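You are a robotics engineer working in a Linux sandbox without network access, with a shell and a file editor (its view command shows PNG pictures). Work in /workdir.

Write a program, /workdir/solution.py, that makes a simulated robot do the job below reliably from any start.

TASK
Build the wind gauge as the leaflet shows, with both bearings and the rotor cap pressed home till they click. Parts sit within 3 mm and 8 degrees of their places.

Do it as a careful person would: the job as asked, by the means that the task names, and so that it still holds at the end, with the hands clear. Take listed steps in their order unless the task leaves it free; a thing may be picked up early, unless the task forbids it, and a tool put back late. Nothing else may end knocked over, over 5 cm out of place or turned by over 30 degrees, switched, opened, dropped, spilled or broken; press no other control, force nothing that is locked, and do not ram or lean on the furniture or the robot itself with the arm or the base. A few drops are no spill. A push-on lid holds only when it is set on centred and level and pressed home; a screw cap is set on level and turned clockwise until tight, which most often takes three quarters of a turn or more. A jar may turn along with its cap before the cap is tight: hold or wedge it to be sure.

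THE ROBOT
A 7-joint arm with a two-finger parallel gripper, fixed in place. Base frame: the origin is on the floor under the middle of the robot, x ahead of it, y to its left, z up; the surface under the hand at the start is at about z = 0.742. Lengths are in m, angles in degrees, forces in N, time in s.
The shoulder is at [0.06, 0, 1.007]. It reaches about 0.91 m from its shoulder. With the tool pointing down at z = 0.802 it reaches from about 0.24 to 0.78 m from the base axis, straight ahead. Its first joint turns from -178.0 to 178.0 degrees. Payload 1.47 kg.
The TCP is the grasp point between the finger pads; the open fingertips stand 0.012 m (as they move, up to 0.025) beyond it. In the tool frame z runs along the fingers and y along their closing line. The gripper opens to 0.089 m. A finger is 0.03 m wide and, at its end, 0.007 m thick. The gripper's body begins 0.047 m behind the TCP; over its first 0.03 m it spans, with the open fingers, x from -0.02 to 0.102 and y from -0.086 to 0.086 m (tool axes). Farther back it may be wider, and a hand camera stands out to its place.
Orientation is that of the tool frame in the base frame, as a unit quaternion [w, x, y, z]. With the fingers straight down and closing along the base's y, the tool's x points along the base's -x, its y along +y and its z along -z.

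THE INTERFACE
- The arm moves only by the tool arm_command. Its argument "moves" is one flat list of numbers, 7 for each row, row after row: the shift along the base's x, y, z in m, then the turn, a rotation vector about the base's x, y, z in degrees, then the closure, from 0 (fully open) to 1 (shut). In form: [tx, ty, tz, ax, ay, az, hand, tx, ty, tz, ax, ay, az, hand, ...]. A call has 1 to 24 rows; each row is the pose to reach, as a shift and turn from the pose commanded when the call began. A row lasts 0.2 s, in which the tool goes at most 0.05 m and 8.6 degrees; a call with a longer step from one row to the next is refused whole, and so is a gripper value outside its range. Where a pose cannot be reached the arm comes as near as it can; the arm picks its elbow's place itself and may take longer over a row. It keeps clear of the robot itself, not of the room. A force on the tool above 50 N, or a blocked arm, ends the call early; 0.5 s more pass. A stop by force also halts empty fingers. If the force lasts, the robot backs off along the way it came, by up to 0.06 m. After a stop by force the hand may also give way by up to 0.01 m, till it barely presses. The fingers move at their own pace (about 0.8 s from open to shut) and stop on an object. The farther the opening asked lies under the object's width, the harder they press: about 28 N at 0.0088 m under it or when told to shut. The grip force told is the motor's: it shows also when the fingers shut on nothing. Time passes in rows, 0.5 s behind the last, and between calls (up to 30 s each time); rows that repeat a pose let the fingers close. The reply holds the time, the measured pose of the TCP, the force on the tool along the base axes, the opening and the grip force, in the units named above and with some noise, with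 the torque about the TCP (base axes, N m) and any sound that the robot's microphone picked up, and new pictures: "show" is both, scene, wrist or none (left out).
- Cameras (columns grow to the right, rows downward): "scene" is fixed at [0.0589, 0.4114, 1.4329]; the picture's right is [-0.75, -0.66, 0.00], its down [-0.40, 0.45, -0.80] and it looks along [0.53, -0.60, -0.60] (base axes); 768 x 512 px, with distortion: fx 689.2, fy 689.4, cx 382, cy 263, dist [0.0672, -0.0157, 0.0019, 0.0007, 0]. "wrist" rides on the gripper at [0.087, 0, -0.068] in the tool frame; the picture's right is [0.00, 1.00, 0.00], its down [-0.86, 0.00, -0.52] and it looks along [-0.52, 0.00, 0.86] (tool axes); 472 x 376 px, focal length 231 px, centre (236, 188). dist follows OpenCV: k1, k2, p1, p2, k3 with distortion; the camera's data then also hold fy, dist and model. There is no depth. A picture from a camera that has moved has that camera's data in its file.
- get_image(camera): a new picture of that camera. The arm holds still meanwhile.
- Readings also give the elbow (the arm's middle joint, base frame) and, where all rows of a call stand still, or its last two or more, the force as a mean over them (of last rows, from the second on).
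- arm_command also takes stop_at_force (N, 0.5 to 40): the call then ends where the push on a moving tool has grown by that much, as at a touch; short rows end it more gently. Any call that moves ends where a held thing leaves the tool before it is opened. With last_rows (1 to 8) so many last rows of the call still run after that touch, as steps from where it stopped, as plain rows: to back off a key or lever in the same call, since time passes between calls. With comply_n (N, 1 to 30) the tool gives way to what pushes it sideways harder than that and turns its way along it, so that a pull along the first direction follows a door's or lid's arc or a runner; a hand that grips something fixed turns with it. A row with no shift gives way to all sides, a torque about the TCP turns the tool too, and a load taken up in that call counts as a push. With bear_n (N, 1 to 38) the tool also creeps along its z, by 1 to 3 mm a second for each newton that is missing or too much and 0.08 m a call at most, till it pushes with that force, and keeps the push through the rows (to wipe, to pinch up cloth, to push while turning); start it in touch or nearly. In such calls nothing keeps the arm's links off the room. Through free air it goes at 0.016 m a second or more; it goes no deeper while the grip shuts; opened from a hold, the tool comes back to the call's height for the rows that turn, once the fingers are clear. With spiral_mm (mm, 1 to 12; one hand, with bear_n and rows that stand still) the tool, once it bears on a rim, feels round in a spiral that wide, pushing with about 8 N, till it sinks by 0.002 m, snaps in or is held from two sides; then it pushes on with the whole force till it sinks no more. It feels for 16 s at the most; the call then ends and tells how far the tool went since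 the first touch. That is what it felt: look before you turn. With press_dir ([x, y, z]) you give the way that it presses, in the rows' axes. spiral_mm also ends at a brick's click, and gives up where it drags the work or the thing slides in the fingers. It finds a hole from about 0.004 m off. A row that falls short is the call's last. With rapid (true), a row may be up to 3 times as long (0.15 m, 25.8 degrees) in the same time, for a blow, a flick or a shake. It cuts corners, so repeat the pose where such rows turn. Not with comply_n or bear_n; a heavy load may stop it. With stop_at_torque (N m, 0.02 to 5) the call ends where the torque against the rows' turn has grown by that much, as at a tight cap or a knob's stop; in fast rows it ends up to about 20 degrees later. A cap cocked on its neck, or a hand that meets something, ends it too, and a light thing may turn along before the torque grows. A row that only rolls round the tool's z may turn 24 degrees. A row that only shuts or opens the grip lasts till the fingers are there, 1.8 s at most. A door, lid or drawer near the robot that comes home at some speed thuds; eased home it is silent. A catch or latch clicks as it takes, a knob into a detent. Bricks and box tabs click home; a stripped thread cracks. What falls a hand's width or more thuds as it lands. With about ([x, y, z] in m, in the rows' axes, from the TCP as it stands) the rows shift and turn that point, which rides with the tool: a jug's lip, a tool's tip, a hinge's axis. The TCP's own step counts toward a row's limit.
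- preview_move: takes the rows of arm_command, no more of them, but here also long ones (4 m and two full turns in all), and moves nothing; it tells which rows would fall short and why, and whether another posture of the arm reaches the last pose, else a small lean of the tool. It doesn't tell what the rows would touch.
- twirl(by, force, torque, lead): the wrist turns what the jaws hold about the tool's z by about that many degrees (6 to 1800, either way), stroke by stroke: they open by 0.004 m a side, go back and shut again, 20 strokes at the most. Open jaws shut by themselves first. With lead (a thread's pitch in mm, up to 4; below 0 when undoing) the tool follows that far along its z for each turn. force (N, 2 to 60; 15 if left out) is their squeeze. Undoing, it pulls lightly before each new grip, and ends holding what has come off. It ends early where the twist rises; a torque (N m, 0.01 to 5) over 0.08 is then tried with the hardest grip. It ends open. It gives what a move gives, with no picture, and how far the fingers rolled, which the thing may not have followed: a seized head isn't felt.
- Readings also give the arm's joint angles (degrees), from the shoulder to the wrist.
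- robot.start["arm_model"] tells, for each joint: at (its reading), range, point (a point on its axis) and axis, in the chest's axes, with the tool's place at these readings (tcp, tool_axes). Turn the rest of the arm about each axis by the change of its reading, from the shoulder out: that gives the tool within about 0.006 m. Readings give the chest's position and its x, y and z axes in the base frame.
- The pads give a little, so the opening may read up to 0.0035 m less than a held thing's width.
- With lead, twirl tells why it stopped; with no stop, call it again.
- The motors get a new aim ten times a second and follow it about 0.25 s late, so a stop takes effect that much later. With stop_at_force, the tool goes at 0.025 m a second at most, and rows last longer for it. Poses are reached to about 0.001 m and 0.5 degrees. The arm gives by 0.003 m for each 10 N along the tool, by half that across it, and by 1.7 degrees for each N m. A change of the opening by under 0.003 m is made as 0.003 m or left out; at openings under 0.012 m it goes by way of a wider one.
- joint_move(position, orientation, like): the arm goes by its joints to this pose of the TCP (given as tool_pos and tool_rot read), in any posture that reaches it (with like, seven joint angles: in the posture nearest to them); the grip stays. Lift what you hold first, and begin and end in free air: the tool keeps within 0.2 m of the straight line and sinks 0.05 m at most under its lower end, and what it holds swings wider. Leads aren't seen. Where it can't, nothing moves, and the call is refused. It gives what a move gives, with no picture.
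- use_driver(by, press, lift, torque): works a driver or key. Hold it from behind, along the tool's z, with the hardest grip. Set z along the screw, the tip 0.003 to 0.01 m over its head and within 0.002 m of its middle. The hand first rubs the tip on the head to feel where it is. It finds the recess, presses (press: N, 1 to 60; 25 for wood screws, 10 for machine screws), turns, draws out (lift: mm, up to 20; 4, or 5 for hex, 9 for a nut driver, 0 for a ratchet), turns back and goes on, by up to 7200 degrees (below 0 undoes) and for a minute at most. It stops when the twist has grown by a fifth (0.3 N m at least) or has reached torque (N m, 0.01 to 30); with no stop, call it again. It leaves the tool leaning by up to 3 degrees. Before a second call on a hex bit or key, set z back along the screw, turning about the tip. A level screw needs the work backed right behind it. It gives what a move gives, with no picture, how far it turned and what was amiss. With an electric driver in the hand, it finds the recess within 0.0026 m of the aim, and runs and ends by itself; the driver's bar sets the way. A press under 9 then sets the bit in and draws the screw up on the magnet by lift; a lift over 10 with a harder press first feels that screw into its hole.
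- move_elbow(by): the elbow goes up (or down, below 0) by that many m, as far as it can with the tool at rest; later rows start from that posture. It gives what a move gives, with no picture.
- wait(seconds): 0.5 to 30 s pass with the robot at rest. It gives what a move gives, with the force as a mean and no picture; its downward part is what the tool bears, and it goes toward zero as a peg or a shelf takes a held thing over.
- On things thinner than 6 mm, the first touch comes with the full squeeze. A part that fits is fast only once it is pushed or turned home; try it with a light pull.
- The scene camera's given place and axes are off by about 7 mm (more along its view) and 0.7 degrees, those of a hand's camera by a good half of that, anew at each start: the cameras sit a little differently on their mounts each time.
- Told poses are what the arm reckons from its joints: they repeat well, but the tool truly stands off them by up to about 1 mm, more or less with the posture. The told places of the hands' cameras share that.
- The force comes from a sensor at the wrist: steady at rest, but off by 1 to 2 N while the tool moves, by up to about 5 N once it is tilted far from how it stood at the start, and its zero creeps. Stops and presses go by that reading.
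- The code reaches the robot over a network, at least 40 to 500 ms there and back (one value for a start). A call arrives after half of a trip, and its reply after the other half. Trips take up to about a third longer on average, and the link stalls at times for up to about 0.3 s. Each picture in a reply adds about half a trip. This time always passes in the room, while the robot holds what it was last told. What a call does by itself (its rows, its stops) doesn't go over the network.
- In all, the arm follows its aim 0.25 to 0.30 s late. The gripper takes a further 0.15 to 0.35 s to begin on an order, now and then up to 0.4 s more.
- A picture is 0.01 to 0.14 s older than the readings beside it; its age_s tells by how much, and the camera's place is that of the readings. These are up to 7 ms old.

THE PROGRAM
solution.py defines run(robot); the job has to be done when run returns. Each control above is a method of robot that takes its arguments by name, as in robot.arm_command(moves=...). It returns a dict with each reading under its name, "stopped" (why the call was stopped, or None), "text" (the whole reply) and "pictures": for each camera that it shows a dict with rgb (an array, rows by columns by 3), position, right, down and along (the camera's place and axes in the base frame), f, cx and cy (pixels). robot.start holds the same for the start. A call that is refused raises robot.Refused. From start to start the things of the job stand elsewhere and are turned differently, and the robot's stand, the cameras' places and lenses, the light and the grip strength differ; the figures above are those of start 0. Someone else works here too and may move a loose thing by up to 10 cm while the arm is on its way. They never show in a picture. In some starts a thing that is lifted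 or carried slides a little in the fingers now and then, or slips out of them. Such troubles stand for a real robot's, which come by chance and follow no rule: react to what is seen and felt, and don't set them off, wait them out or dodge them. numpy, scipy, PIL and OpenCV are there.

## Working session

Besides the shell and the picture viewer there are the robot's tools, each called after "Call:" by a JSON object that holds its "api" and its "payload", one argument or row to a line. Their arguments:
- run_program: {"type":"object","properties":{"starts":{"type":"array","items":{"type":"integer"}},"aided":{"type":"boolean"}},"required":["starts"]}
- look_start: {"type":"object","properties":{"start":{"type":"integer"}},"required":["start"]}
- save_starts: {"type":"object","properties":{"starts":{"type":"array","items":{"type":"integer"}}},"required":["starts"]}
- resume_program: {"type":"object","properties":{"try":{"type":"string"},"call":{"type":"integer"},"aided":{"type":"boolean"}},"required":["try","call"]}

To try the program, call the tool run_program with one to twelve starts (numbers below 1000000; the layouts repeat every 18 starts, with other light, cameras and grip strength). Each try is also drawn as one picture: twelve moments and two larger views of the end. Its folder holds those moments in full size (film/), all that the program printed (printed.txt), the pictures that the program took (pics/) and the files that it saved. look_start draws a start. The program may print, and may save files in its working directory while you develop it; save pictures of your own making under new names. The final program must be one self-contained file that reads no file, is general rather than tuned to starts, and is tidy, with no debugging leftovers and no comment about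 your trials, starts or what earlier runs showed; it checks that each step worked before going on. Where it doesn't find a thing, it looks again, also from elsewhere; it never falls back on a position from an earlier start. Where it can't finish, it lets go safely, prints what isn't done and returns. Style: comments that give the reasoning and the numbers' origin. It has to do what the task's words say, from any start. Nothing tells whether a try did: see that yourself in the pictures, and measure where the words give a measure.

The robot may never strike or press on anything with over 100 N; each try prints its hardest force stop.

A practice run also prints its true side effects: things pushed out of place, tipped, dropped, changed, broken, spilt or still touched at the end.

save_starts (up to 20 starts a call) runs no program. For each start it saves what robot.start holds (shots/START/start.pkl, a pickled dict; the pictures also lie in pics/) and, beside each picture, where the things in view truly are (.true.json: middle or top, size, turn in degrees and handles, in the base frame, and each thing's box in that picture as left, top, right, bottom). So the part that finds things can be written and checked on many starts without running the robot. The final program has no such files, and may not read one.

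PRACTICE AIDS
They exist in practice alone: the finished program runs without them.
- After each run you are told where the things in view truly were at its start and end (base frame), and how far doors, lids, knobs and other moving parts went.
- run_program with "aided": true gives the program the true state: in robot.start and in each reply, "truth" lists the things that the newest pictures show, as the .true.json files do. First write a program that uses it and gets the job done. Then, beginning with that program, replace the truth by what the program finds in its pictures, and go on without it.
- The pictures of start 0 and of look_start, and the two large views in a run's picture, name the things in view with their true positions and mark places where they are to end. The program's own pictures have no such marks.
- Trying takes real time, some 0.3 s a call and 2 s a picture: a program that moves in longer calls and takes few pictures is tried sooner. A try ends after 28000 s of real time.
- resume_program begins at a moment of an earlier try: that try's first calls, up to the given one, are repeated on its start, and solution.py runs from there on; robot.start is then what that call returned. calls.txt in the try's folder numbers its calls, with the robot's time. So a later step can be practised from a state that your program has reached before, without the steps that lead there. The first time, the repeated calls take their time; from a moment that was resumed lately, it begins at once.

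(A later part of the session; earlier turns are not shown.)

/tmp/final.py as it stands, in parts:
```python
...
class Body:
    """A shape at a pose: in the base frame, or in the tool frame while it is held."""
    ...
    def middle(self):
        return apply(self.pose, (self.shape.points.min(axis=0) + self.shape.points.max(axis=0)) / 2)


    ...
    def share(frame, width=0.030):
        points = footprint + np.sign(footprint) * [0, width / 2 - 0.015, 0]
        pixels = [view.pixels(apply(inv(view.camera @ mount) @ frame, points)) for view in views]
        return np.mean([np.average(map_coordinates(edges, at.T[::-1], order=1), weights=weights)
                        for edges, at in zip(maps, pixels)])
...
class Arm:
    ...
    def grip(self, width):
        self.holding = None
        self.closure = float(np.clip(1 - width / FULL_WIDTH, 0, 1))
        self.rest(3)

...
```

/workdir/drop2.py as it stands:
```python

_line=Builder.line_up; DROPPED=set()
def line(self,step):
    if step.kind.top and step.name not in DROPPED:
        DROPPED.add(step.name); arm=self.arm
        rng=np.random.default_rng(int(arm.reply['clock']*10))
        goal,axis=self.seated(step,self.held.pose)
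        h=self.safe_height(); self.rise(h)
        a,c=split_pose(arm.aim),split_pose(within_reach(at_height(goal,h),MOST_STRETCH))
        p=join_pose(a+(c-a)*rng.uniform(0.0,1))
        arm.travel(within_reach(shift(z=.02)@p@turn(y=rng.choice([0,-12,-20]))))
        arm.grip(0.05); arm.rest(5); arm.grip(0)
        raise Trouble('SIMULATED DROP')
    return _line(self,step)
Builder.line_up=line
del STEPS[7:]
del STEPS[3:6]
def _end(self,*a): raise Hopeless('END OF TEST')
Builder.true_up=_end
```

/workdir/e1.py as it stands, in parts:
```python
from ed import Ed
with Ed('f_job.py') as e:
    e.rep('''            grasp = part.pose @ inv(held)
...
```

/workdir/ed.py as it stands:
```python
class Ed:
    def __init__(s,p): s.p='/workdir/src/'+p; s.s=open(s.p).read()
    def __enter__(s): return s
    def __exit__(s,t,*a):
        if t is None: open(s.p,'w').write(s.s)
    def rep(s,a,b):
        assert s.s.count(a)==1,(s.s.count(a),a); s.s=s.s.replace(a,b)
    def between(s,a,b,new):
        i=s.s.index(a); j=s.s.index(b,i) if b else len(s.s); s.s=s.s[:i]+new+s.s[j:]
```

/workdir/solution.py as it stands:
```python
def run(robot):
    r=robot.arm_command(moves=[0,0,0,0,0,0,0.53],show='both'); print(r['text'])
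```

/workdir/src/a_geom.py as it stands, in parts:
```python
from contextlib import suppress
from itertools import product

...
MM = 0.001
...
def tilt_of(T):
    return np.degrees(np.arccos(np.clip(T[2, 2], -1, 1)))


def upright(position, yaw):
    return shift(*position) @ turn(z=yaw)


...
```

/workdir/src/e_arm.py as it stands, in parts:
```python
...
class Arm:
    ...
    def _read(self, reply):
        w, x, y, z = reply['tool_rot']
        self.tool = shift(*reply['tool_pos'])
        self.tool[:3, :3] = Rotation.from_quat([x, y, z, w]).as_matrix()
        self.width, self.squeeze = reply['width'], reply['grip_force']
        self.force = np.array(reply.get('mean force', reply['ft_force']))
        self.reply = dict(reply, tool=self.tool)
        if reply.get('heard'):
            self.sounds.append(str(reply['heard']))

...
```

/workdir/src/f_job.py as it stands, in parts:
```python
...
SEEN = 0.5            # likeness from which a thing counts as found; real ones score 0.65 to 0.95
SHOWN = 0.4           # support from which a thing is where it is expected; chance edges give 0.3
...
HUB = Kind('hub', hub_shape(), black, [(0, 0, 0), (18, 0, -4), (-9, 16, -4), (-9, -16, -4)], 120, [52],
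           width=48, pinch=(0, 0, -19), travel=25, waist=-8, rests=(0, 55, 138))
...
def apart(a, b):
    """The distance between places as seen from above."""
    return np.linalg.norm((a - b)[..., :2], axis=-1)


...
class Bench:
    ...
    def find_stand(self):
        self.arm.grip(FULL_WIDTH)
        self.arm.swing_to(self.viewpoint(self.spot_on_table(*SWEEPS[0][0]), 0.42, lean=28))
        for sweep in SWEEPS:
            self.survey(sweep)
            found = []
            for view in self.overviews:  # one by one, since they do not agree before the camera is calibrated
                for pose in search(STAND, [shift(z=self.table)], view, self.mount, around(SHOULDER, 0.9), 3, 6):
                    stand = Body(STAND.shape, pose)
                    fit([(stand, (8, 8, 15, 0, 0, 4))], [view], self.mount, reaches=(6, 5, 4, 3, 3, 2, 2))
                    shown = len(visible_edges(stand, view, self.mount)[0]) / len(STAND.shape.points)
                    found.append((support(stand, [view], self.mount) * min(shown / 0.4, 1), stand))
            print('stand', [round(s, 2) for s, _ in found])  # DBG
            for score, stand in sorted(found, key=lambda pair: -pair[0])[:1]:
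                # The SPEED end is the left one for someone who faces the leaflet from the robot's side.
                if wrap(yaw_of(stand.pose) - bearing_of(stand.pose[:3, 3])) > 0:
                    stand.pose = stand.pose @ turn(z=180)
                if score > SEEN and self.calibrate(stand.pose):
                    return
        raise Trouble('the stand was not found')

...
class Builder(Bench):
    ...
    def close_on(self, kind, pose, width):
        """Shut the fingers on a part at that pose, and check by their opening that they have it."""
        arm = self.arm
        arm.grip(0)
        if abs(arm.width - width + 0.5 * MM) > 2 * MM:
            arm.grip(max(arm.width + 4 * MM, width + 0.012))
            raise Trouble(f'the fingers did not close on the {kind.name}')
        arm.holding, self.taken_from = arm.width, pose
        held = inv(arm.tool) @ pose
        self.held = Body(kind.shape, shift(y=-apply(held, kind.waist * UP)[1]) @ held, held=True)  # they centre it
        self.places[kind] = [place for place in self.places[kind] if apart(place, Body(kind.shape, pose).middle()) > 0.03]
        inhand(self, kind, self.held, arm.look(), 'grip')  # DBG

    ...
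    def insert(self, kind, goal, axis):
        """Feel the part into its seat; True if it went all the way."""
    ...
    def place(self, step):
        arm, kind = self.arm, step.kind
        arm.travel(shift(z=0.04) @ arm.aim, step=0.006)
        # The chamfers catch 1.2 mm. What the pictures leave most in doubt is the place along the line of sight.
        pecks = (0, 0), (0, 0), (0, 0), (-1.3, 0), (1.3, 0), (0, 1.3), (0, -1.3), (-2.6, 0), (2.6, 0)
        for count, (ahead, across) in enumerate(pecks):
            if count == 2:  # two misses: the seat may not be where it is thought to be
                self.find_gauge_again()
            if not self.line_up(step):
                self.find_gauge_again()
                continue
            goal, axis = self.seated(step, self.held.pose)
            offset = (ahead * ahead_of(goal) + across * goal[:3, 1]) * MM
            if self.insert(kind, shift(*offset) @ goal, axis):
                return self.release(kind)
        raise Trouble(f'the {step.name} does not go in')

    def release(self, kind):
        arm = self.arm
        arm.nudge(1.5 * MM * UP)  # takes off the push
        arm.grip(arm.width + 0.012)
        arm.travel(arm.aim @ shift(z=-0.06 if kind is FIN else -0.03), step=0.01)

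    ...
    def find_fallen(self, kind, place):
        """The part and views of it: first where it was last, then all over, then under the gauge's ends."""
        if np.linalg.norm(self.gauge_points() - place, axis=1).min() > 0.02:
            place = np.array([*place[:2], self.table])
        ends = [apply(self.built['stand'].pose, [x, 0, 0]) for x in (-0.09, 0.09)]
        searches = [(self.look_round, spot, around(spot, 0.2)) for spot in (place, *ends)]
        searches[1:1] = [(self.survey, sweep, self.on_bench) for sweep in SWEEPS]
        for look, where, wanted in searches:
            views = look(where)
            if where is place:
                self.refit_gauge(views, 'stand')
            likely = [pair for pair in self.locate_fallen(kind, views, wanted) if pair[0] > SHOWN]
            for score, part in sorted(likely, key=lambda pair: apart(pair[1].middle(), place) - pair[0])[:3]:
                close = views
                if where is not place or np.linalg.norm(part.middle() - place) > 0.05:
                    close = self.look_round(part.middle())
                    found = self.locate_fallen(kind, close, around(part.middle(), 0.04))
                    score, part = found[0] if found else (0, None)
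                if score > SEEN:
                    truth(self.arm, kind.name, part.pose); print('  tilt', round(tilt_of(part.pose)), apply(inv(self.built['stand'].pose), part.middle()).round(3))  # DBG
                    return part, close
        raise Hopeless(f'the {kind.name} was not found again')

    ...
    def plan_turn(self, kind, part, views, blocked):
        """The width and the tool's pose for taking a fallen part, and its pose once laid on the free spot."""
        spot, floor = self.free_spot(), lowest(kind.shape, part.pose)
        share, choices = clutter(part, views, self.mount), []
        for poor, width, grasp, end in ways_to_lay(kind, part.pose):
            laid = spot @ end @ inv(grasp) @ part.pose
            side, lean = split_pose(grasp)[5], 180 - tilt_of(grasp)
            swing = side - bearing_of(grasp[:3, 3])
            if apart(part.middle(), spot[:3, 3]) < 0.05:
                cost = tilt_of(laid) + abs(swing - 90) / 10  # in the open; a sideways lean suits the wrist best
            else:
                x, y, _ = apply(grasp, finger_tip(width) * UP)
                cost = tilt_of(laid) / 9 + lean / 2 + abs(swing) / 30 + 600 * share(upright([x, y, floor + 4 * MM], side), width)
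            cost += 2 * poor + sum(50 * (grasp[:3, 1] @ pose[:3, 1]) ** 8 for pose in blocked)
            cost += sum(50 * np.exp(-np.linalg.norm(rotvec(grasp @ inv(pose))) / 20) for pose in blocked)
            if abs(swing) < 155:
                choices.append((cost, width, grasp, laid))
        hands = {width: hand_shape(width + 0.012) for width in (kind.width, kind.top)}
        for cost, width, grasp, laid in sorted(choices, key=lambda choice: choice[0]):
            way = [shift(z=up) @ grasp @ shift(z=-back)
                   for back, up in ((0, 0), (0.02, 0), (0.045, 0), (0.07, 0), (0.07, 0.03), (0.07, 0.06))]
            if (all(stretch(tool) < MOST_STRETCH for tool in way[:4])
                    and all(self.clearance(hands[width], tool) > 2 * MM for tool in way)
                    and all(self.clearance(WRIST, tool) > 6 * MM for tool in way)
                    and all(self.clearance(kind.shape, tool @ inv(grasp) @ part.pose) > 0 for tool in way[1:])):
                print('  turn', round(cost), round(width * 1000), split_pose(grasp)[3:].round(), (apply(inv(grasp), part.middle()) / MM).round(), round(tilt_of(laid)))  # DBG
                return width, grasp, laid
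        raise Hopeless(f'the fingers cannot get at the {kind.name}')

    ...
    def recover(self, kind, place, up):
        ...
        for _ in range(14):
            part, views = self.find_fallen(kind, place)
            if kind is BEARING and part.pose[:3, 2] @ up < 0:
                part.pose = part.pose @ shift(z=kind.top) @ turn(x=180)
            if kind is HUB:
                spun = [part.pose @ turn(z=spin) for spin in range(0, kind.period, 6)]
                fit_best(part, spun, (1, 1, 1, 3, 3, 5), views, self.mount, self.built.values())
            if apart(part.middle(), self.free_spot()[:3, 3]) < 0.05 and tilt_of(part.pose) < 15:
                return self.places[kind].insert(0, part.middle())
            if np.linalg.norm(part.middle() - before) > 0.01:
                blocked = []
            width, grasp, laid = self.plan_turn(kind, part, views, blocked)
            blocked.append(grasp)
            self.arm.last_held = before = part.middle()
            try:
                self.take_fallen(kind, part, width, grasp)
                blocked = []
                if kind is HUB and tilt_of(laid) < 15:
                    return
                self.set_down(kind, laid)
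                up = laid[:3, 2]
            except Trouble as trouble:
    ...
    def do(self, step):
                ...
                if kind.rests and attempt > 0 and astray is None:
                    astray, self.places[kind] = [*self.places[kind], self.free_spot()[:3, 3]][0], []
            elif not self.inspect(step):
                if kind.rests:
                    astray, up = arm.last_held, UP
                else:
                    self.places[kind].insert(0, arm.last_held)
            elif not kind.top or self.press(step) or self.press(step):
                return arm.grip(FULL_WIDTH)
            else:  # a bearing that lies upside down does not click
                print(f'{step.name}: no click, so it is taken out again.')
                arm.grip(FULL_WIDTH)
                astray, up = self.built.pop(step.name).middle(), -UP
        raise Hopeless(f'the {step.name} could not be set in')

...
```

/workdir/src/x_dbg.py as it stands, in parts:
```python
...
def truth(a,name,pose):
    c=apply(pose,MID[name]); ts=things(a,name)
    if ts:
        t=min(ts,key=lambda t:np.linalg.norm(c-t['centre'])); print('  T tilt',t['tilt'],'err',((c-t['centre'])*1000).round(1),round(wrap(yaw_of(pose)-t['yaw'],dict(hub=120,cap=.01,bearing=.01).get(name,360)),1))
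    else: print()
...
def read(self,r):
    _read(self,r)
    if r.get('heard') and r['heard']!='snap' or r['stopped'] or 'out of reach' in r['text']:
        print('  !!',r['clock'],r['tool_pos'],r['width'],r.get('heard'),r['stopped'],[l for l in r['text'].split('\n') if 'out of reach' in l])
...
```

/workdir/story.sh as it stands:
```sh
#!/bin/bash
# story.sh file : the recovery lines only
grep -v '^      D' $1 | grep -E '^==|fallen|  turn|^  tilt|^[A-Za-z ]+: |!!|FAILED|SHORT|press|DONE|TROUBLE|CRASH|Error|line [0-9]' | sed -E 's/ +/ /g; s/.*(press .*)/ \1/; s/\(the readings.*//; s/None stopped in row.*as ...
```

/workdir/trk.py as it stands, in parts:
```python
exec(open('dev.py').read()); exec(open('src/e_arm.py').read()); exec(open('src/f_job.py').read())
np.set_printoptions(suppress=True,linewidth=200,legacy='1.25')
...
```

```bash
cd /workdir && cat > /tmp/e2.py <<'EOF'
from ed import Ed
with Ed('f_job.py') as e:
    e.rep('''        self.places[kind] = [place for place in self.places[kind] if apart(place, Body(kind.shape, pose).middle()) > 0.03]
''','''        emptied = Body(kind.shape, pose).middle()
        self.places[kind] = [place for place in self.places[kind] if apart(place, emptied) > 0.03]
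''')
    e.rep('''                cost = tilt_of(laid) / 9 + lean / 2 + abs(swing) / 30 + 600 * share(upright([x, y, floor + 4 * MM], side), width)
''','''                crowded = share(upright([x, y, floor + 4 * MM], side), width)
                cost = tilt_of(laid) / 9 + lean / 2 + abs(swing) / 30 + 600 * crowded
''')
    e.rep('''                return self.places[kind].insert(0, part.middle())
''','''                self.places[kind].insert(0, part.middle())
                return
''')
    e.rep('''                return arm.grip(FULL_WIDTH)
            else:''','''                arm.grip(FULL_WIDTH)
                return
            else:''')
    e.rep('''                return self.release(kind)
''','''                self.release(kind)
                return
''')
with Ed('a_geom.py') as e:
    e.rep('from contextlib import suppress\n','''"""Builds the wind gauge in the leaflet's order: both bearings, hub, three scoops, cap, vane and fin.

Everything is found with the hand camera, by fitting edge models of the kit's parts to its pictures.
The stand serves to calibrate that camera and gives the table's height. Each part is measured again in
the fingers, together with its seat, then felt into the seat and looked at afterwards. Bearings and cap
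are pressed until the microphone hears them click. A round part that has fallen is sought, stood upright
and set in anew. At the end rotor and vane are checked, and turned into line if they have spun.
"""
from contextlib import suppress
''')
EOF
PYTHONPATH=. python3 /tmp/e2.py
cat > mk.py <<'EOF'
import re,sys,glob
mode=sys.argv[1]
s=''.join(open(f).read() for f in sorted(glob.glob('/workdir/src/[a-f]_*.py')))
if mode=='final':
    s='\n'.join(l for l in s.split('\n') if not l.endswith('# DBG'))
    s=re.sub(r'\n{4,}','\n\n\n',s).rstrip()+'\n'
else:
    s+=open('/workdir/src/x_dbg.py').read()
    for extra in sys.argv[2:]: s+=open('/workdir/'+extra).read()
compile(s,'solution.py','exec')
open('/workdir/solution.py','w').write(s)
EOF
python3 mk.py debug drop2.py; tail -5 solution.py; ls runs | tail -5
```

```text
Builder.line_up=line
del STEPS[7:]
del STEPS[3:6]
def _end(self,*a): raise Hopeless('END OF TEST')
Builder.true_up=_end
027_start230
028_start222
028_start227
028_start228
028_start242
```

Call:
{"api": "run_program", "payload": {
  "starts": [227,228,243,244],
  "aided": true
}}

```text
start 227: the program ran to its end; ended at 2118 s after 847 calls; force stops 0; side effects: none; picture: runs/029_start227/film.png
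truly, at the start (base frame, m): wind gauge arm middle [0.649, -0.116, 0.78], turned -94.0 degrees; rotor hub middle [0.696, 0.252, 0.773], turned -94.0 degrees; wind scoop middle [0.723, 0.159, 0.759], turned -94.0 degrees; wind scoop middle [0.648, 0.164, 0.759], turned -94.0 degrees; wind scoop middle [0.574, 0.168, 0.759], turned -94.0 degrees; wind vane middle [0.67, -0.396, 0.766], turned -90.0 degrees; tail fin middle [0.595, -0.379, 0.773], turned -90.0 degrees; sealed bearing middle [0.525, -0.359, 0.745], turned -90.0 degrees; sealed bearing middle [0.525, -0.434, 0.745], turned -90.0 degrees; rotor cap middle [0.597, 0.258, 0.746], turned -94.0 degrees; rotor parts tray middle [0.642, 0.185, 0.751], turned -94.0 degrees
truly, at the end (base frame, m): wind gauge arm middle [0.649, -0.116, 0.78], turned -93.0 degrees; rotor hub middle [0.696, 0.252, 0.773], turned -94.0 degrees; wind scoop middle [0.723, 0.159, 0.759], turned -94.0 degrees; wind scoop middle [0.648, 0.164, 0.759], turned -94.0 degrees; wind scoop middle [0.574, 0.168, 0.759], turned -94.0 degrees; wind vane middle [0.67, -0.396, 0.766], turned -90.0 degrees; tail fin middle [0.595, -0.379, 0.773], turned -90.0 degrees; sealed bearing middle [0.642, -0.226, 0.828], turned -161.0 degrees; sealed bearing middle [0.655, -0.006, 0.828], turned 116.0 degrees; rotor cap middle [0.597, 0.258, 0.746], turned -94.0 degrees; vane parts tray middle [0.6, -0.399, 0.751], turned -90.0 degrees
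                                                                                                                                                                                                                                                                                                                                                                                                                                                                                                                                                                                                                                                                                                                                                                                                                                                                                                                                                                                                                                                                                                                                                                                                                                                                                                                                                                                                                                                                                                                                                                                                                                                                                                                                                                                                                                                                                                                                                                                                                                                                                                                                                                                                                                                                                                                                                                                                                                                                                                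                                                                                                  .

start 228: the program ran to its end; ended at 2829 s after 1287 calls; force stops 0; side effects: none; picture: runs/029_start228/film.png
truly, at the start (base frame, m): wind gauge arm middle [0.684, 0.003, 0.792], turned -91.0 degrees; rotor hub middle [0.714, 0.373, 0.785], turned -91.0 degrees; wind scoop middle [0.745, 0.282, 0.771], turned -91.0 degrees; wind scoop middle [0.67, 0.283, 0.771], turned -91.0 degrees; wind scoop middle [0.595, 0.284, 0.771], turned -91.0 degrees; wind vane middle [0.687, -0.279, 0.778], turned -78.0 degrees; tail fin middle [0.61, -0.277, 0.785], turned -78.0 degrees; sealed bearing middle [0.538, -0.271, 0.757], turned -78.0 degrees; sealed bearing middle [0.553, -0.345, 0.757], turned -78.0 degrees; rotor cap middle [0.614, 0.374, 0.758], turned -91.0 degrees; rotor parts tray middle [0.663, 0.304, 0.763], turned -91.0 degrees
truly, at the end (base frame, m): wind gauge arm middle [0.684, 0.003, 0.792], turned -91.0 degrees; rotor hub middle [0.685, 0.113, 0.852], turned -91.0 degrees; wind scoop middle [0.734, 0.288, 0.771], turned -92.0 degrees; wind scoop middle [0.659, 0.293, 0.771], turned -93.0 degrees; wind scoop middle [0.581, 0.298, 0.771], turned -97.0 degrees; wind vane middle [0.687, -0.279, 0.778], turned -78.0 degrees; tail fin middle [0.61, -0.277, 0.785], turned -78.0 degrees; sealed bearing middle [0.683, -0.107, 0.84], turned -146.0 degrees; rotor cap middle [0.597, 0.303, 0.758], turned -116.0 degrees; vane parts tray middle [0.619, -0.295, 0.763], turned -78.0 degrees
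                                                                                                                                                                                                                                                                                                                                                                                                                                                                                                                                                                                                                                                                                                                                                                                                                                                                                                                                                                                                                                                                                                                                                                                                                                                                                                                                                                                                                                                                                                                                                                                                                                                                                                                                                                                                                                                                                                                                                                                                                                                                                                                                                                                                                                                                                                                                                                                                                                                                                                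                                                                                                  .

start 243: the program ran to its end; ended at 1813 s after 816 calls; force stops 0; side effects: none; picture: runs/029_start243/film.png
truly, at the start (base frame, m): wind gauge arm middle [0.636, -0.283, 0.778], turned -99.0 degrees; rotor hub middle [0.721, 0.078, 0.771], turned -99.0 degrees; wind scoop middle [0.738, -0.017, 0.757], turned -99.0 degrees; wind scoop middle [0.664, -0.005, 0.757], turned -99.0 degrees; wind scoop middle [0.59, 0.007, 0.757], turned -99.0 degrees; wind vane middle [0.618, -0.568, 0.764], turned -101.0 degrees; tail fin middle [0.548, -0.537, 0.771], turned -101.0 degrees; sealed bearing middle [0.484, -0.504, 0.743], turned -101.0 degrees; sealed bearing middle [0.469, -0.577, 0.743], turned -101.0 degrees; rotor cap middle [0.622, 0.094, 0.744], turned -99.0 degrees; rotor parts tray middle [0.66, 0.017, 0.749], turned -99.0 degrees
truly, at the end (base frame, m): wind gauge arm middle [0.636, -0.283, 0.778], turned -99.0 degrees; rotor hub middle [0.654, -0.174, 0.838], turned -100.0 degrees; wind scoop middle [0.738, -0.017, 0.757], turned -99.0 degrees; wind scoop middle [0.664, -0.005, 0.757], turned -99.0 degrees; wind scoop middle [0.59, 0.007, 0.757], turned -99.0 degrees; wind vane middle [0.618, -0.569, 0.764], turned -101.0 degrees; tail fin middle [0.548, -0.537, 0.771], turned -101.0 degrees; sealed bearing middle [0.619, -0.392, 0.826], turned -113.0 degrees; rotor cap middle [0.654, -0.174, 0.869], turned 36.0 degrees; vane parts tray middle [0.549, -0.558, 0.749], turned -101.0 degrees
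                                                                                                                                                                                                                                                                                                                                                                                                                                                                                                                                                                                                                                                                                                                                                                                                                                                                                                                                                                                                                                                                                                                                                                                                                                                                                                                                                                                                                                                                                                                                                                                                                                                                                                                                                                                                                                                                                                                                                                                                                                                                                                                                                                                                                                                                                                                                                                                                                                                                                                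                                                                                                  .

start 244: the program ran to its end; ended at 1542 s after 703 calls; force stops 0; side effects: none; picture: runs/029_start244/film.png
truly, at the start (base frame, m): wind gauge arm middle [0.658, -0.046, 0.785], turned -98.0 degrees; rotor hub middle [0.733, 0.317, 0.778], turned -98.0 degrees; wind scoop middle [0.753, 0.222, 0.764], turned -98.0 degrees; wind scoop middle [0.679, 0.233, 0.764], turned -98.0 degrees; wind scoop middle [0.604, 0.243, 0.764], turned -98.0 degrees; wind vane middle [0.661, -0.369, 0.771], turned -107.0 degrees; tail fin middle [0.594, -0.331, 0.778], turned -107.0 degrees; sealed bearing middle [0.533, -0.292, 0.75], turned -107.0 degrees; sealed bearing middle [0.512, -0.364, 0.75], turned -107.0 degrees; rotor cap middle [0.634, 0.331, 0.751], turned -98.0 degrees; rotor parts tray middle [0.674, 0.254, 0.756], turned -98.0 degrees
truly, at the end (base frame, m): wind gauge arm middle [0.658, -0.046, 0.785], turned -98.0 degrees; rotor hub middle [0.673, 0.063, 0.845], turned -98.0 degrees; wind scoop middle [0.753, 0.222, 0.764], turned -98.0 degrees; wind scoop middle [0.678, 0.233, 0.764], turned -98.0 degrees; wind scoop middle [0.604, 0.243, 0.764], turned -98.0 degrees; wind vane middle [0.661, -0.369, 0.771], turned -107.0 degrees; tail fin middle [0.594, -0.331, 0.778], turned -107.0 degrees; sealed bearing middle [0.643, -0.155, 0.833], turned -7.0 degrees; rotor cap middle [0.673, 0.063, 0.876], turned -138.0 degrees
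                                                                                                                                                                                                                                                                                                                                                                                                                                                                                                                                                                                                                                                                                                                                                                                                                                                                                                                                                                                                                                                                                                                                                                                                                                                                                                                                                                                                                                                                                                                                                                                                                                                                                                                                                                                                                                                                                                                                                                                                                                                                                                                                                                                                                                                                                                                                                                                                                                                                                                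                                                                                                  .
```

```bash
cd /workdir && for s in 227 228; do echo "#### $s"; ./story.sh runs/029_start$s/printed.txt 130; done
```

```text
#### 227
== rotor bearing 76.8|rotor bearing: SIMULATED DROP.| stand 0.67 4 [-0. -0.5] f0.76, 0.29 T tilt 0 err [-0.3 0.2 -0.6]| tilt 0 [ 0.137 -0.083 0.007]| turn 8 30 [ 0. 0. -90.] [-5. 0. 19.] 0| turn weight 0.36| stand 0.53 4 [0.5 0.1] f0.73, 0.19 T tilt 0 err [-0.4 0.5 -0.5]| tilt 1 [-0.001 -0.18 0.007]| press [-2. -0. 18.] ['thud', 'snap'] [-0.2 0.2 -1.5]
== vane bearing 411.0|vane bearing: SIMULATED DROP.| stand 0.73 4 [0.3 0. ] f0.66, 0.13 T tilt 180 err [-0.1 0.7 -1.4]| tilt 3 [ 0.237 -0.067 0.01 ]| turn 4 30 [ -0. 0. -40.] [-0. 0. 19.] 3| turn weight 0.73| stand 0.54 4 [-0. -0.3] f0.74, 0.19| tilt 2 [-0.001 -0.179 0.007]| press [-2. -0. 38.] ['thud'] [-1. -1.5 -1.2]| press [-2. -1. 39.] ['thud'] [-0.6 -2.1 -1.5]|vane bearing: no click, so it is taken out again.| stand 0.46 4 [0.1 0.4] f0.41, 0.24 f0.63, 0.48 f0.41, 0.29 f0.61, 0.24 T tilt 180 err [0.7 1.3 0.1]| tilt 2 [0.11 0. 0.094]| turn 55 30 [ -0. 0. -70.] [ 5. 0. 24.] 178| turn weight 0.53| FAILED [-0.5 0. 2.2]F[0.2 0.4 5.1]| stand 0.56 4 [ 0.3 -0.1] f0.73, 0.18| tilt 1 [ 0.001 -0.181 0.007]| turn 99 30 [ 66. -24. 70.] [-10. -0. 22.] 90| turn weight 0.46| !! 1130.7 [0.4664, -0.0955, 0.8855] 0.0 thud stopped in row 11: the held thing left the tool; the commanded pose is now the measu|Picking up the bearing: the part slipped out of the fingers.| stand 0.56 4 [ 0.2 -0.5] f0.72, 0.21 T tilt 0 err [-0.6 1.2 -0.5]| tilt 1 [ 0.008 -0.185 0.007]| turn 100 30 [ 66. -24. 70.] [-10. -0. 21.] 91| turn weight 0.58| stand 0.56 4 [ 0.2 -0.3] f0.68, 0.19 T tilt 90 err [-0.4 0.1 -0.6]| tilt 90 [-0.001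 -0.179 0.015]| turn 31 30 [ 30. -1. -92.] [-10. 0. 24.] 0| turn weight 0.08| stand 0.58 4 [-0.3 0.1] f0.76, 0.2| tilt 1 [-0.001 -0.18 0.007]| press [-1. 0. 36.] ['thud', 'thud'] [-0.6 -1.7 -1.5]| press [-1. -0. 35.] ['thud', 'thud'] [-0.3 -2. -1.6]|vane bearing: no click, so it is taken out again.| stand 0.53 4 [0. 0.5] f0.41, 0.23 f0.46, 0.46 f0.43, 0.27 f0.29, 0.23 f0.45, 0.31 f0.49, 0.23 f0.63, 0.31 f0.41, 0.33 f0.33, 0.21|Not done: vane bearing, hub, cap.|DONE 2117.8|
#### 228
== rotor bearing 66.5|rotor bearing: SIMULATED DROP.| stand 0.72 4 [0. 0.1] f0.86, 0.24 T tilt 0 err [-0.4 0.5 0.4]| tilt 0 [ 0.1 -0.059 0.007]| turn 22 30 [ 0. 0. -160.] [-10. 0. 19.] 0| turn weight 0.69| stand 0.68 4 [0.7 0.1] f0.88, 0.22 T tilt 0 err [-0.3 0.2 0.3]| tilt 0 [-0. -0.18 0.007]| press [-1. 0. 15.] ['thud', 'snap'] [-0. -0.3 -2.6]
== vane bearing 374.5|vane bearing: SIMULATED DROP.| stand 0.79 4 [-0.1 0.1] f0.72, 0.16 f0.76, 0.12 T tilt 90 err [0.4 0.4 0.2]| tilt 92 [ 0.127 -0.076 0.015]| turn 27 14 [-19. -6. -71.] [ 5. -0. 25.] 88| turn weight 0.52| FAILED [ 0.2 -0.3 2.9]F[0.7 0.7 4.2]| stand 0.71 4 [0.8 0. ] f0.8, 0.22 T tilt 90 err [-0.3 -0.1 0.4]| tilt 90 [ 0. -0.179 0.015]| turn 15 30 [-30. 1. 88.] [-10. 0. 23.] 0| turn weight 0.62| stand 0.69 4 [ 0.3 -0. ] f0.85, 0.22| tilt 0 [ 0. -0.179 0.007]| !! 754.3 [0.505, 0.0055, 0.9027] 0.0 thud stopped in row 3: the held thing left the tool; the commanded pose is now the measured |vane bearing: the part slipped out of the fingers.| stand 0.7 4 [-0.6 0.2] f0.82, 0.18 f0.81, 0.1 T tilt 180 err [0.1 0.5 0.2]| tilt 1 [-0.005 -0.11 0.006]| turn 7 30 [ -0. 0. -30.] [-0. 0. 19.] 1| turn weight 0.38| stand 0.74 4 [-0. -0.1] f0.84, 0.23 T tilt 180 err [-0.2 0.3 0.3]| tilt 1 [ 0.001 -0.18 0.006]| press [-2. -0. 35.] ['thud'] [ 0.1 -1.6 -2.2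]| press [-2. -1. 35.] ['thud'] [ 0.2 -1.6 -2. ]|vane bearing: no click, so it is taken out again.| stand 0.76 4 [0.6 0.1] f0.92, 0.3 T tilt 180 err [ 0.2 -0.1 0.6]| tilt 1 [ 0.11 -0. 0.095]| turn 63 30 [ -0. 0. -80.] [10. 0. 24.] 179| turn weight 0.52| stand 0.74 4 [-0.5 -0.1] f0.85, 0.2 T tilt 180 err [-0.4 0.5 0.3]| tilt 1 [-0. -0.179 0.006]| turn 99 30 [70. -0. 90.] [-10. -0. 22.] 90| turn weight 0.56| stand 0.68 4 [-0.3 0.3] f0.77, 0.23 T tilt 90 err [-0.1 0.1 0.2]| tilt 90 [ 0. -0.176 0.014]| turn 33 30 [ 30. -0. -91.] [-10. 0. 24.] 0| turn weight 0.59| stand 0.74 4 [ 0.1 -0.1] f0.83, 0.18 T tilt 0 err [-0.6 0.1 0.3]| tilt 1 [-0.001 -0.18 0.006]| !! 1495.8 [0.5029, 0.0054, 0.9047] 0.0 thud stopped in row 3: the held thing left the tool; the commanded pose is now the measure|vane bearing: the part slipped out of the fingers.| stand 0.72 4 [0.8 0. ] f0.86, 0.24 T tilt 0 err [ 0.4 -0.3 0.1]| tilt 1 [-0.003 -0.228 0.007]| SHORT [1.4 0.3 1.5]F[-0.4 -0.1 4.5]| press [-3. 0. 26.] ['thud', 'thud', 'snap'] [-0.3 -0.2 -2.6]
== hub 1656.5
== cap 1738.0|cap: SIMULATED DROP.| stand 0.59 4 [ 0.8 -0.1] f0.77, 0.33 T tilt 0 err [-0.2 0.4 0.4]| tilt 1 [-0.286 -0.077 0.011]| turn 27 30 [ -0. 0. -10.] [-10. -0. 19.] 1| !! 1860.9 [0.6189, 0.2881, 0.806] 0.0421 touch|Picking up the cap: something is in the way of the fingers.| stand 0.58 4 [ 0.1 -0.4] f0.78, 0.3 T tilt 0 err [0.3 0.2 0.2]| tilt 2 [-0.286 -0.077 0.011]| turn 35 30 [ 0. -0. 130.] [-10. 0. 19.] 2| !! 1928.5 [0.6017, 0.2968, 0.8121] 0.0416 touch|Picking up the cap: a move was stopped: stopped in row 2: the force on the tool changed by as much as was asked; the commanded pos| stand 0.6 4 [-0.2 0.4] f0.77, 0.25 T tilt 0 err [0.2 0.3 0.4]| tilt 2 [-0.285 -0.078 0.011]| turn 41 30 [-0. -0. 70.] [10. 0. 19.] 2| !! 2003.9 [0.6045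, 0.2789, 0.7996] 0.0421 touch|Picking up the cap: something is in the way of the fingers.| stand 0.59 4 [0.1 0. ] f0.77, 0.18 T tilt 0 err [-0.5 0.4 0.3]| tilt 2 [-0.286 -0.078 0.011]| turn 67 30 [-0. -0. 20.] [-10. 0. 19.] 2| !! 2079.4 [0.618, 0.2928, 0.7898] 0.0416 touch|Picking up the cap: something is in the way of the fingers.| stand 0.59 4 [ 0.1 -0.1] f0.75, 0.25 T tilt 0 err [-0.1 -0.5 0.7]| tilt 5 [-0.286 -0.077 0.011]| turn 73 30 [ -0. 0. -80.] [-10. -0. 19.] 5| !! 2153.1 [0.6106, 0.2794, 0.8157] 0.0421 touch|Picking up the cap: a move was stopped: stopped in row 1: the force on the tool changed by as much as was asked; the commanded pos| stand 0.6 4 [-0.1 -0.1] f0.77, 0.33 T tilt 0 err [ 0.2 -0.3 0.4]| tilt 3 [-0.286 -0.077 0.011]| turn 107 30 [ 0. -0. 170.] [10. 0. 19.] 3| !! 2227.4 [0.6199, 0.2881, 0.8062] 0.0416 touch|Picking up the cap: something is in the way of the fingers.| stand 0.59 4 [-0. 0.2] f0.76, 0.31 T tilt 0 err [ 0. -0.3 0.3]| tilt 2 [-0.286 -0.077 0.011]| turn 110 30 [ 0. 0. -120.] [-10. -0. 19.] 2| !! 2309.7 [0.6032, 0.2811, 0.7998] 0.0416 touch|Picking up the cap: something is in the way of the fingers.| stand 0.59 4 [ 0.1 -0.1] f0.77, 0.29 T tilt 0 err [ 0.2 -0.1 0.2]| tilt 1 [-0.286 -0.077 0.011]| turn 128 30 [ -0. 0. -50.] [ 5. -0. 19.] 1| !! 2379.8 [0.6064, 0.2932, 0.8115] 0.0416 touch|Picking up the cap: a move was stopped: stopped in row 1: the force on the tool changed by as much as was asked; the commanded pos| stand 0.59 4 [0. 0.2] f0.78, 0.3 T tilt 0 err [ 0.3 -0.1 0.3]| tilt 1 [-0.286 -0.077 0.011]| turn 160 30 [ 20. -35. 30.] [-10. 0. 21.] 1| !! 2450.9 [0.5877, 0.2748, 0.8082] 0.0416 touch|Picking up the cap: a move was stopped: stopped in row 2: the force on the tool changed by as much as was asked; the commanded pos| stand 0.57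 3 [-0.1 -0.1] f0.74, 0.35 T tilt 0 err [0.3 0.3 0.1]| tilt 1 [-0.287 -0.077 0.011]| turn 168 30 [ 0. -0. 100.] [10. 0. 19.] 1| !! 2521.5 [0.6124, 0.2808, 0.8157] 0.0424 touch|Picking up the cap: a move was stopped: stopped in row 1: the force on the tool changed by as much as was asked; the commanded pos| stand 0.6 4 [ 0.1 -0.1] f0.76, 0.25 T tilt 0 err [0.5 0.3 0.5]| tilt 4 [-0.287 -0.076 0.011]| turn 200 30 [-10. -28. 160.] [10. 0. 21.] 4| !! 2592.5 [0.5913, 0.2976, 0.813] 0.0416 touch|Picking up the cap: a move was stopped: stopped in row 1: the force on the tool changed by as much as was asked; the commanded pos| stand 0.59 4 [0.1 0.2] f0.73, 0.21 T tilt 0 err [-0. -0.6 0.5]| tilt 3 [-0.287 -0.075 0.011]| turn 210 30 [-0. -0. 50.] [10. 0. 19.] 3| !! 2670.5 [0.604, 0.2835, 0.7996] 0.0424 touch|Picking up the cap: something is in the way of the fingers.| stand 0.6 3 [-0.2 0.1] f0.78, 0.32 T tilt 0 err [ 0.3 -0.4 0.8]| tilt 4 [-0.287 -0.076 0.011]| turn 230 30 [ 31. 26. 130.] [-10. 0. 21.] 4| !! 2743.2 [0.6222, 0.2755, 0.7973] 0.0416 touch|Picking up the cap: something is in the way of the fingers.| stand 0.6 4 [ 0.1 -0.1] f0.77, 0.33 T tilt 0 err [-0.1 -0.2 0.5]| tilt 3 [-0.299 -0.09 0.011]| turn 27 30 [ -0. 0. -50.] [ 5. -0. 19.] 3| !! 2820.0 [0.5949, 0.3063, 0.8132] 0.0416 touch|Picking up the cap: a move was stopped: stopped in row 1: the force on the tool changed by as much as was asked; the commanded pos|Stopped: the cap could not be stood upright.|Not done: cap.|DONE 2828.5|
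```

```bash
cd /workdir && cat > /tmp/e3.py <<'EOF'
from ed import Ed
with Ed('f_job.py') as e:
    e.rep('''                if score > SEEN:
                    truth(''','''                if score > SEEN or score > SHOWN and np.linalg.norm(part.middle() - place) < 0.01:
                    truth(''')
    e.rep('''                blocked = []
                if kind is HUB and''','''                blocked, up = [], UP  # should it fall now, either face may end up on top
                if kind is HUB and''')
    e.rep('''                blocked = []
            width, grasp, laid''','''                blocked = []
            if len(blocked) == 8:
                break
            width, grasp, laid''')
EOF
PYTHONPATH=. python3 /tmp/e3.py; python3 mk.py final; cp solution.py final_v1.py; grep -n "print(" solution.py; python3 - <<'EOF'
import ast,re
s=open('/workdir/solution.py').read()
t=ast.parse(s)
names=[n.name for n in ast.walk(t) if isinstance(n,(ast.FunctionDef,ast.ClassDef))]
for n in set(names):
    if len(re.findall(r'\b'+n+r'\b',s))<2: print('unused',n)
# unused locals
for f in ast.walk(t):
    if isinstance(f,ast.FunctionDef):
        st={n.id for n in ast.walk(f) if isinstance(n,ast.Name) and isinstance(n.ctx,ast.Store)}|{a.arg for a in f.args.args}
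        ld={n.id for n in ast.walk(f) if isinstance(n,ast.Name) and isinstance(n.ctx,ast.Load)}
        if st-ld-{'_','self'}: print(f.name,st-ld-{'_','self'})
attrs_st={n.attr for n in ast.walk(t) if isinstance(n,ast.Attribute) and isinstance(n.ctx,ast.Store)}
attrs_ld={n.attr for n in ast.walk(t) if isinstance(n,ast.Attribute) and isinstance(n.ctx,ast.Load)}
print(attrs_st-attrs_ld)
EOF
```

```text
1302:            print(f'Putting the {kind.name} back: {trouble}.')
1498:                print(f'Picking up the {kind.name}: {trouble}.')
1520:                print(f'{step.name}: {trouble}.')
1534:                print(f'{step.name}: no click, so it is taken out again.')
1589:            print(f'Stopped: {trouble}.')
1591:    print(f'Not done: {", ".join(undone)}.' if undone else 'All parts of the wind gauge are in place.')
unused run
{'squeeze'}
```

```bash
cd /workdir && cat > /tmp/e4.py <<'EOF'
from ed import Ed
with Ed('e_arm.py') as e:
    e.rep("self.width, self.squeeze = reply['width'], reply['grip_force']","self.width = reply['width']")
EOF
PYTHONPATH=. python3 /tmp/e4.py; python3 mk.py final; cp solution.py final_v1.py; ls runs/029_start243
```

```text
calls.txt
film
film.png
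log.pkl
pics
printed.txt
solution.py
```

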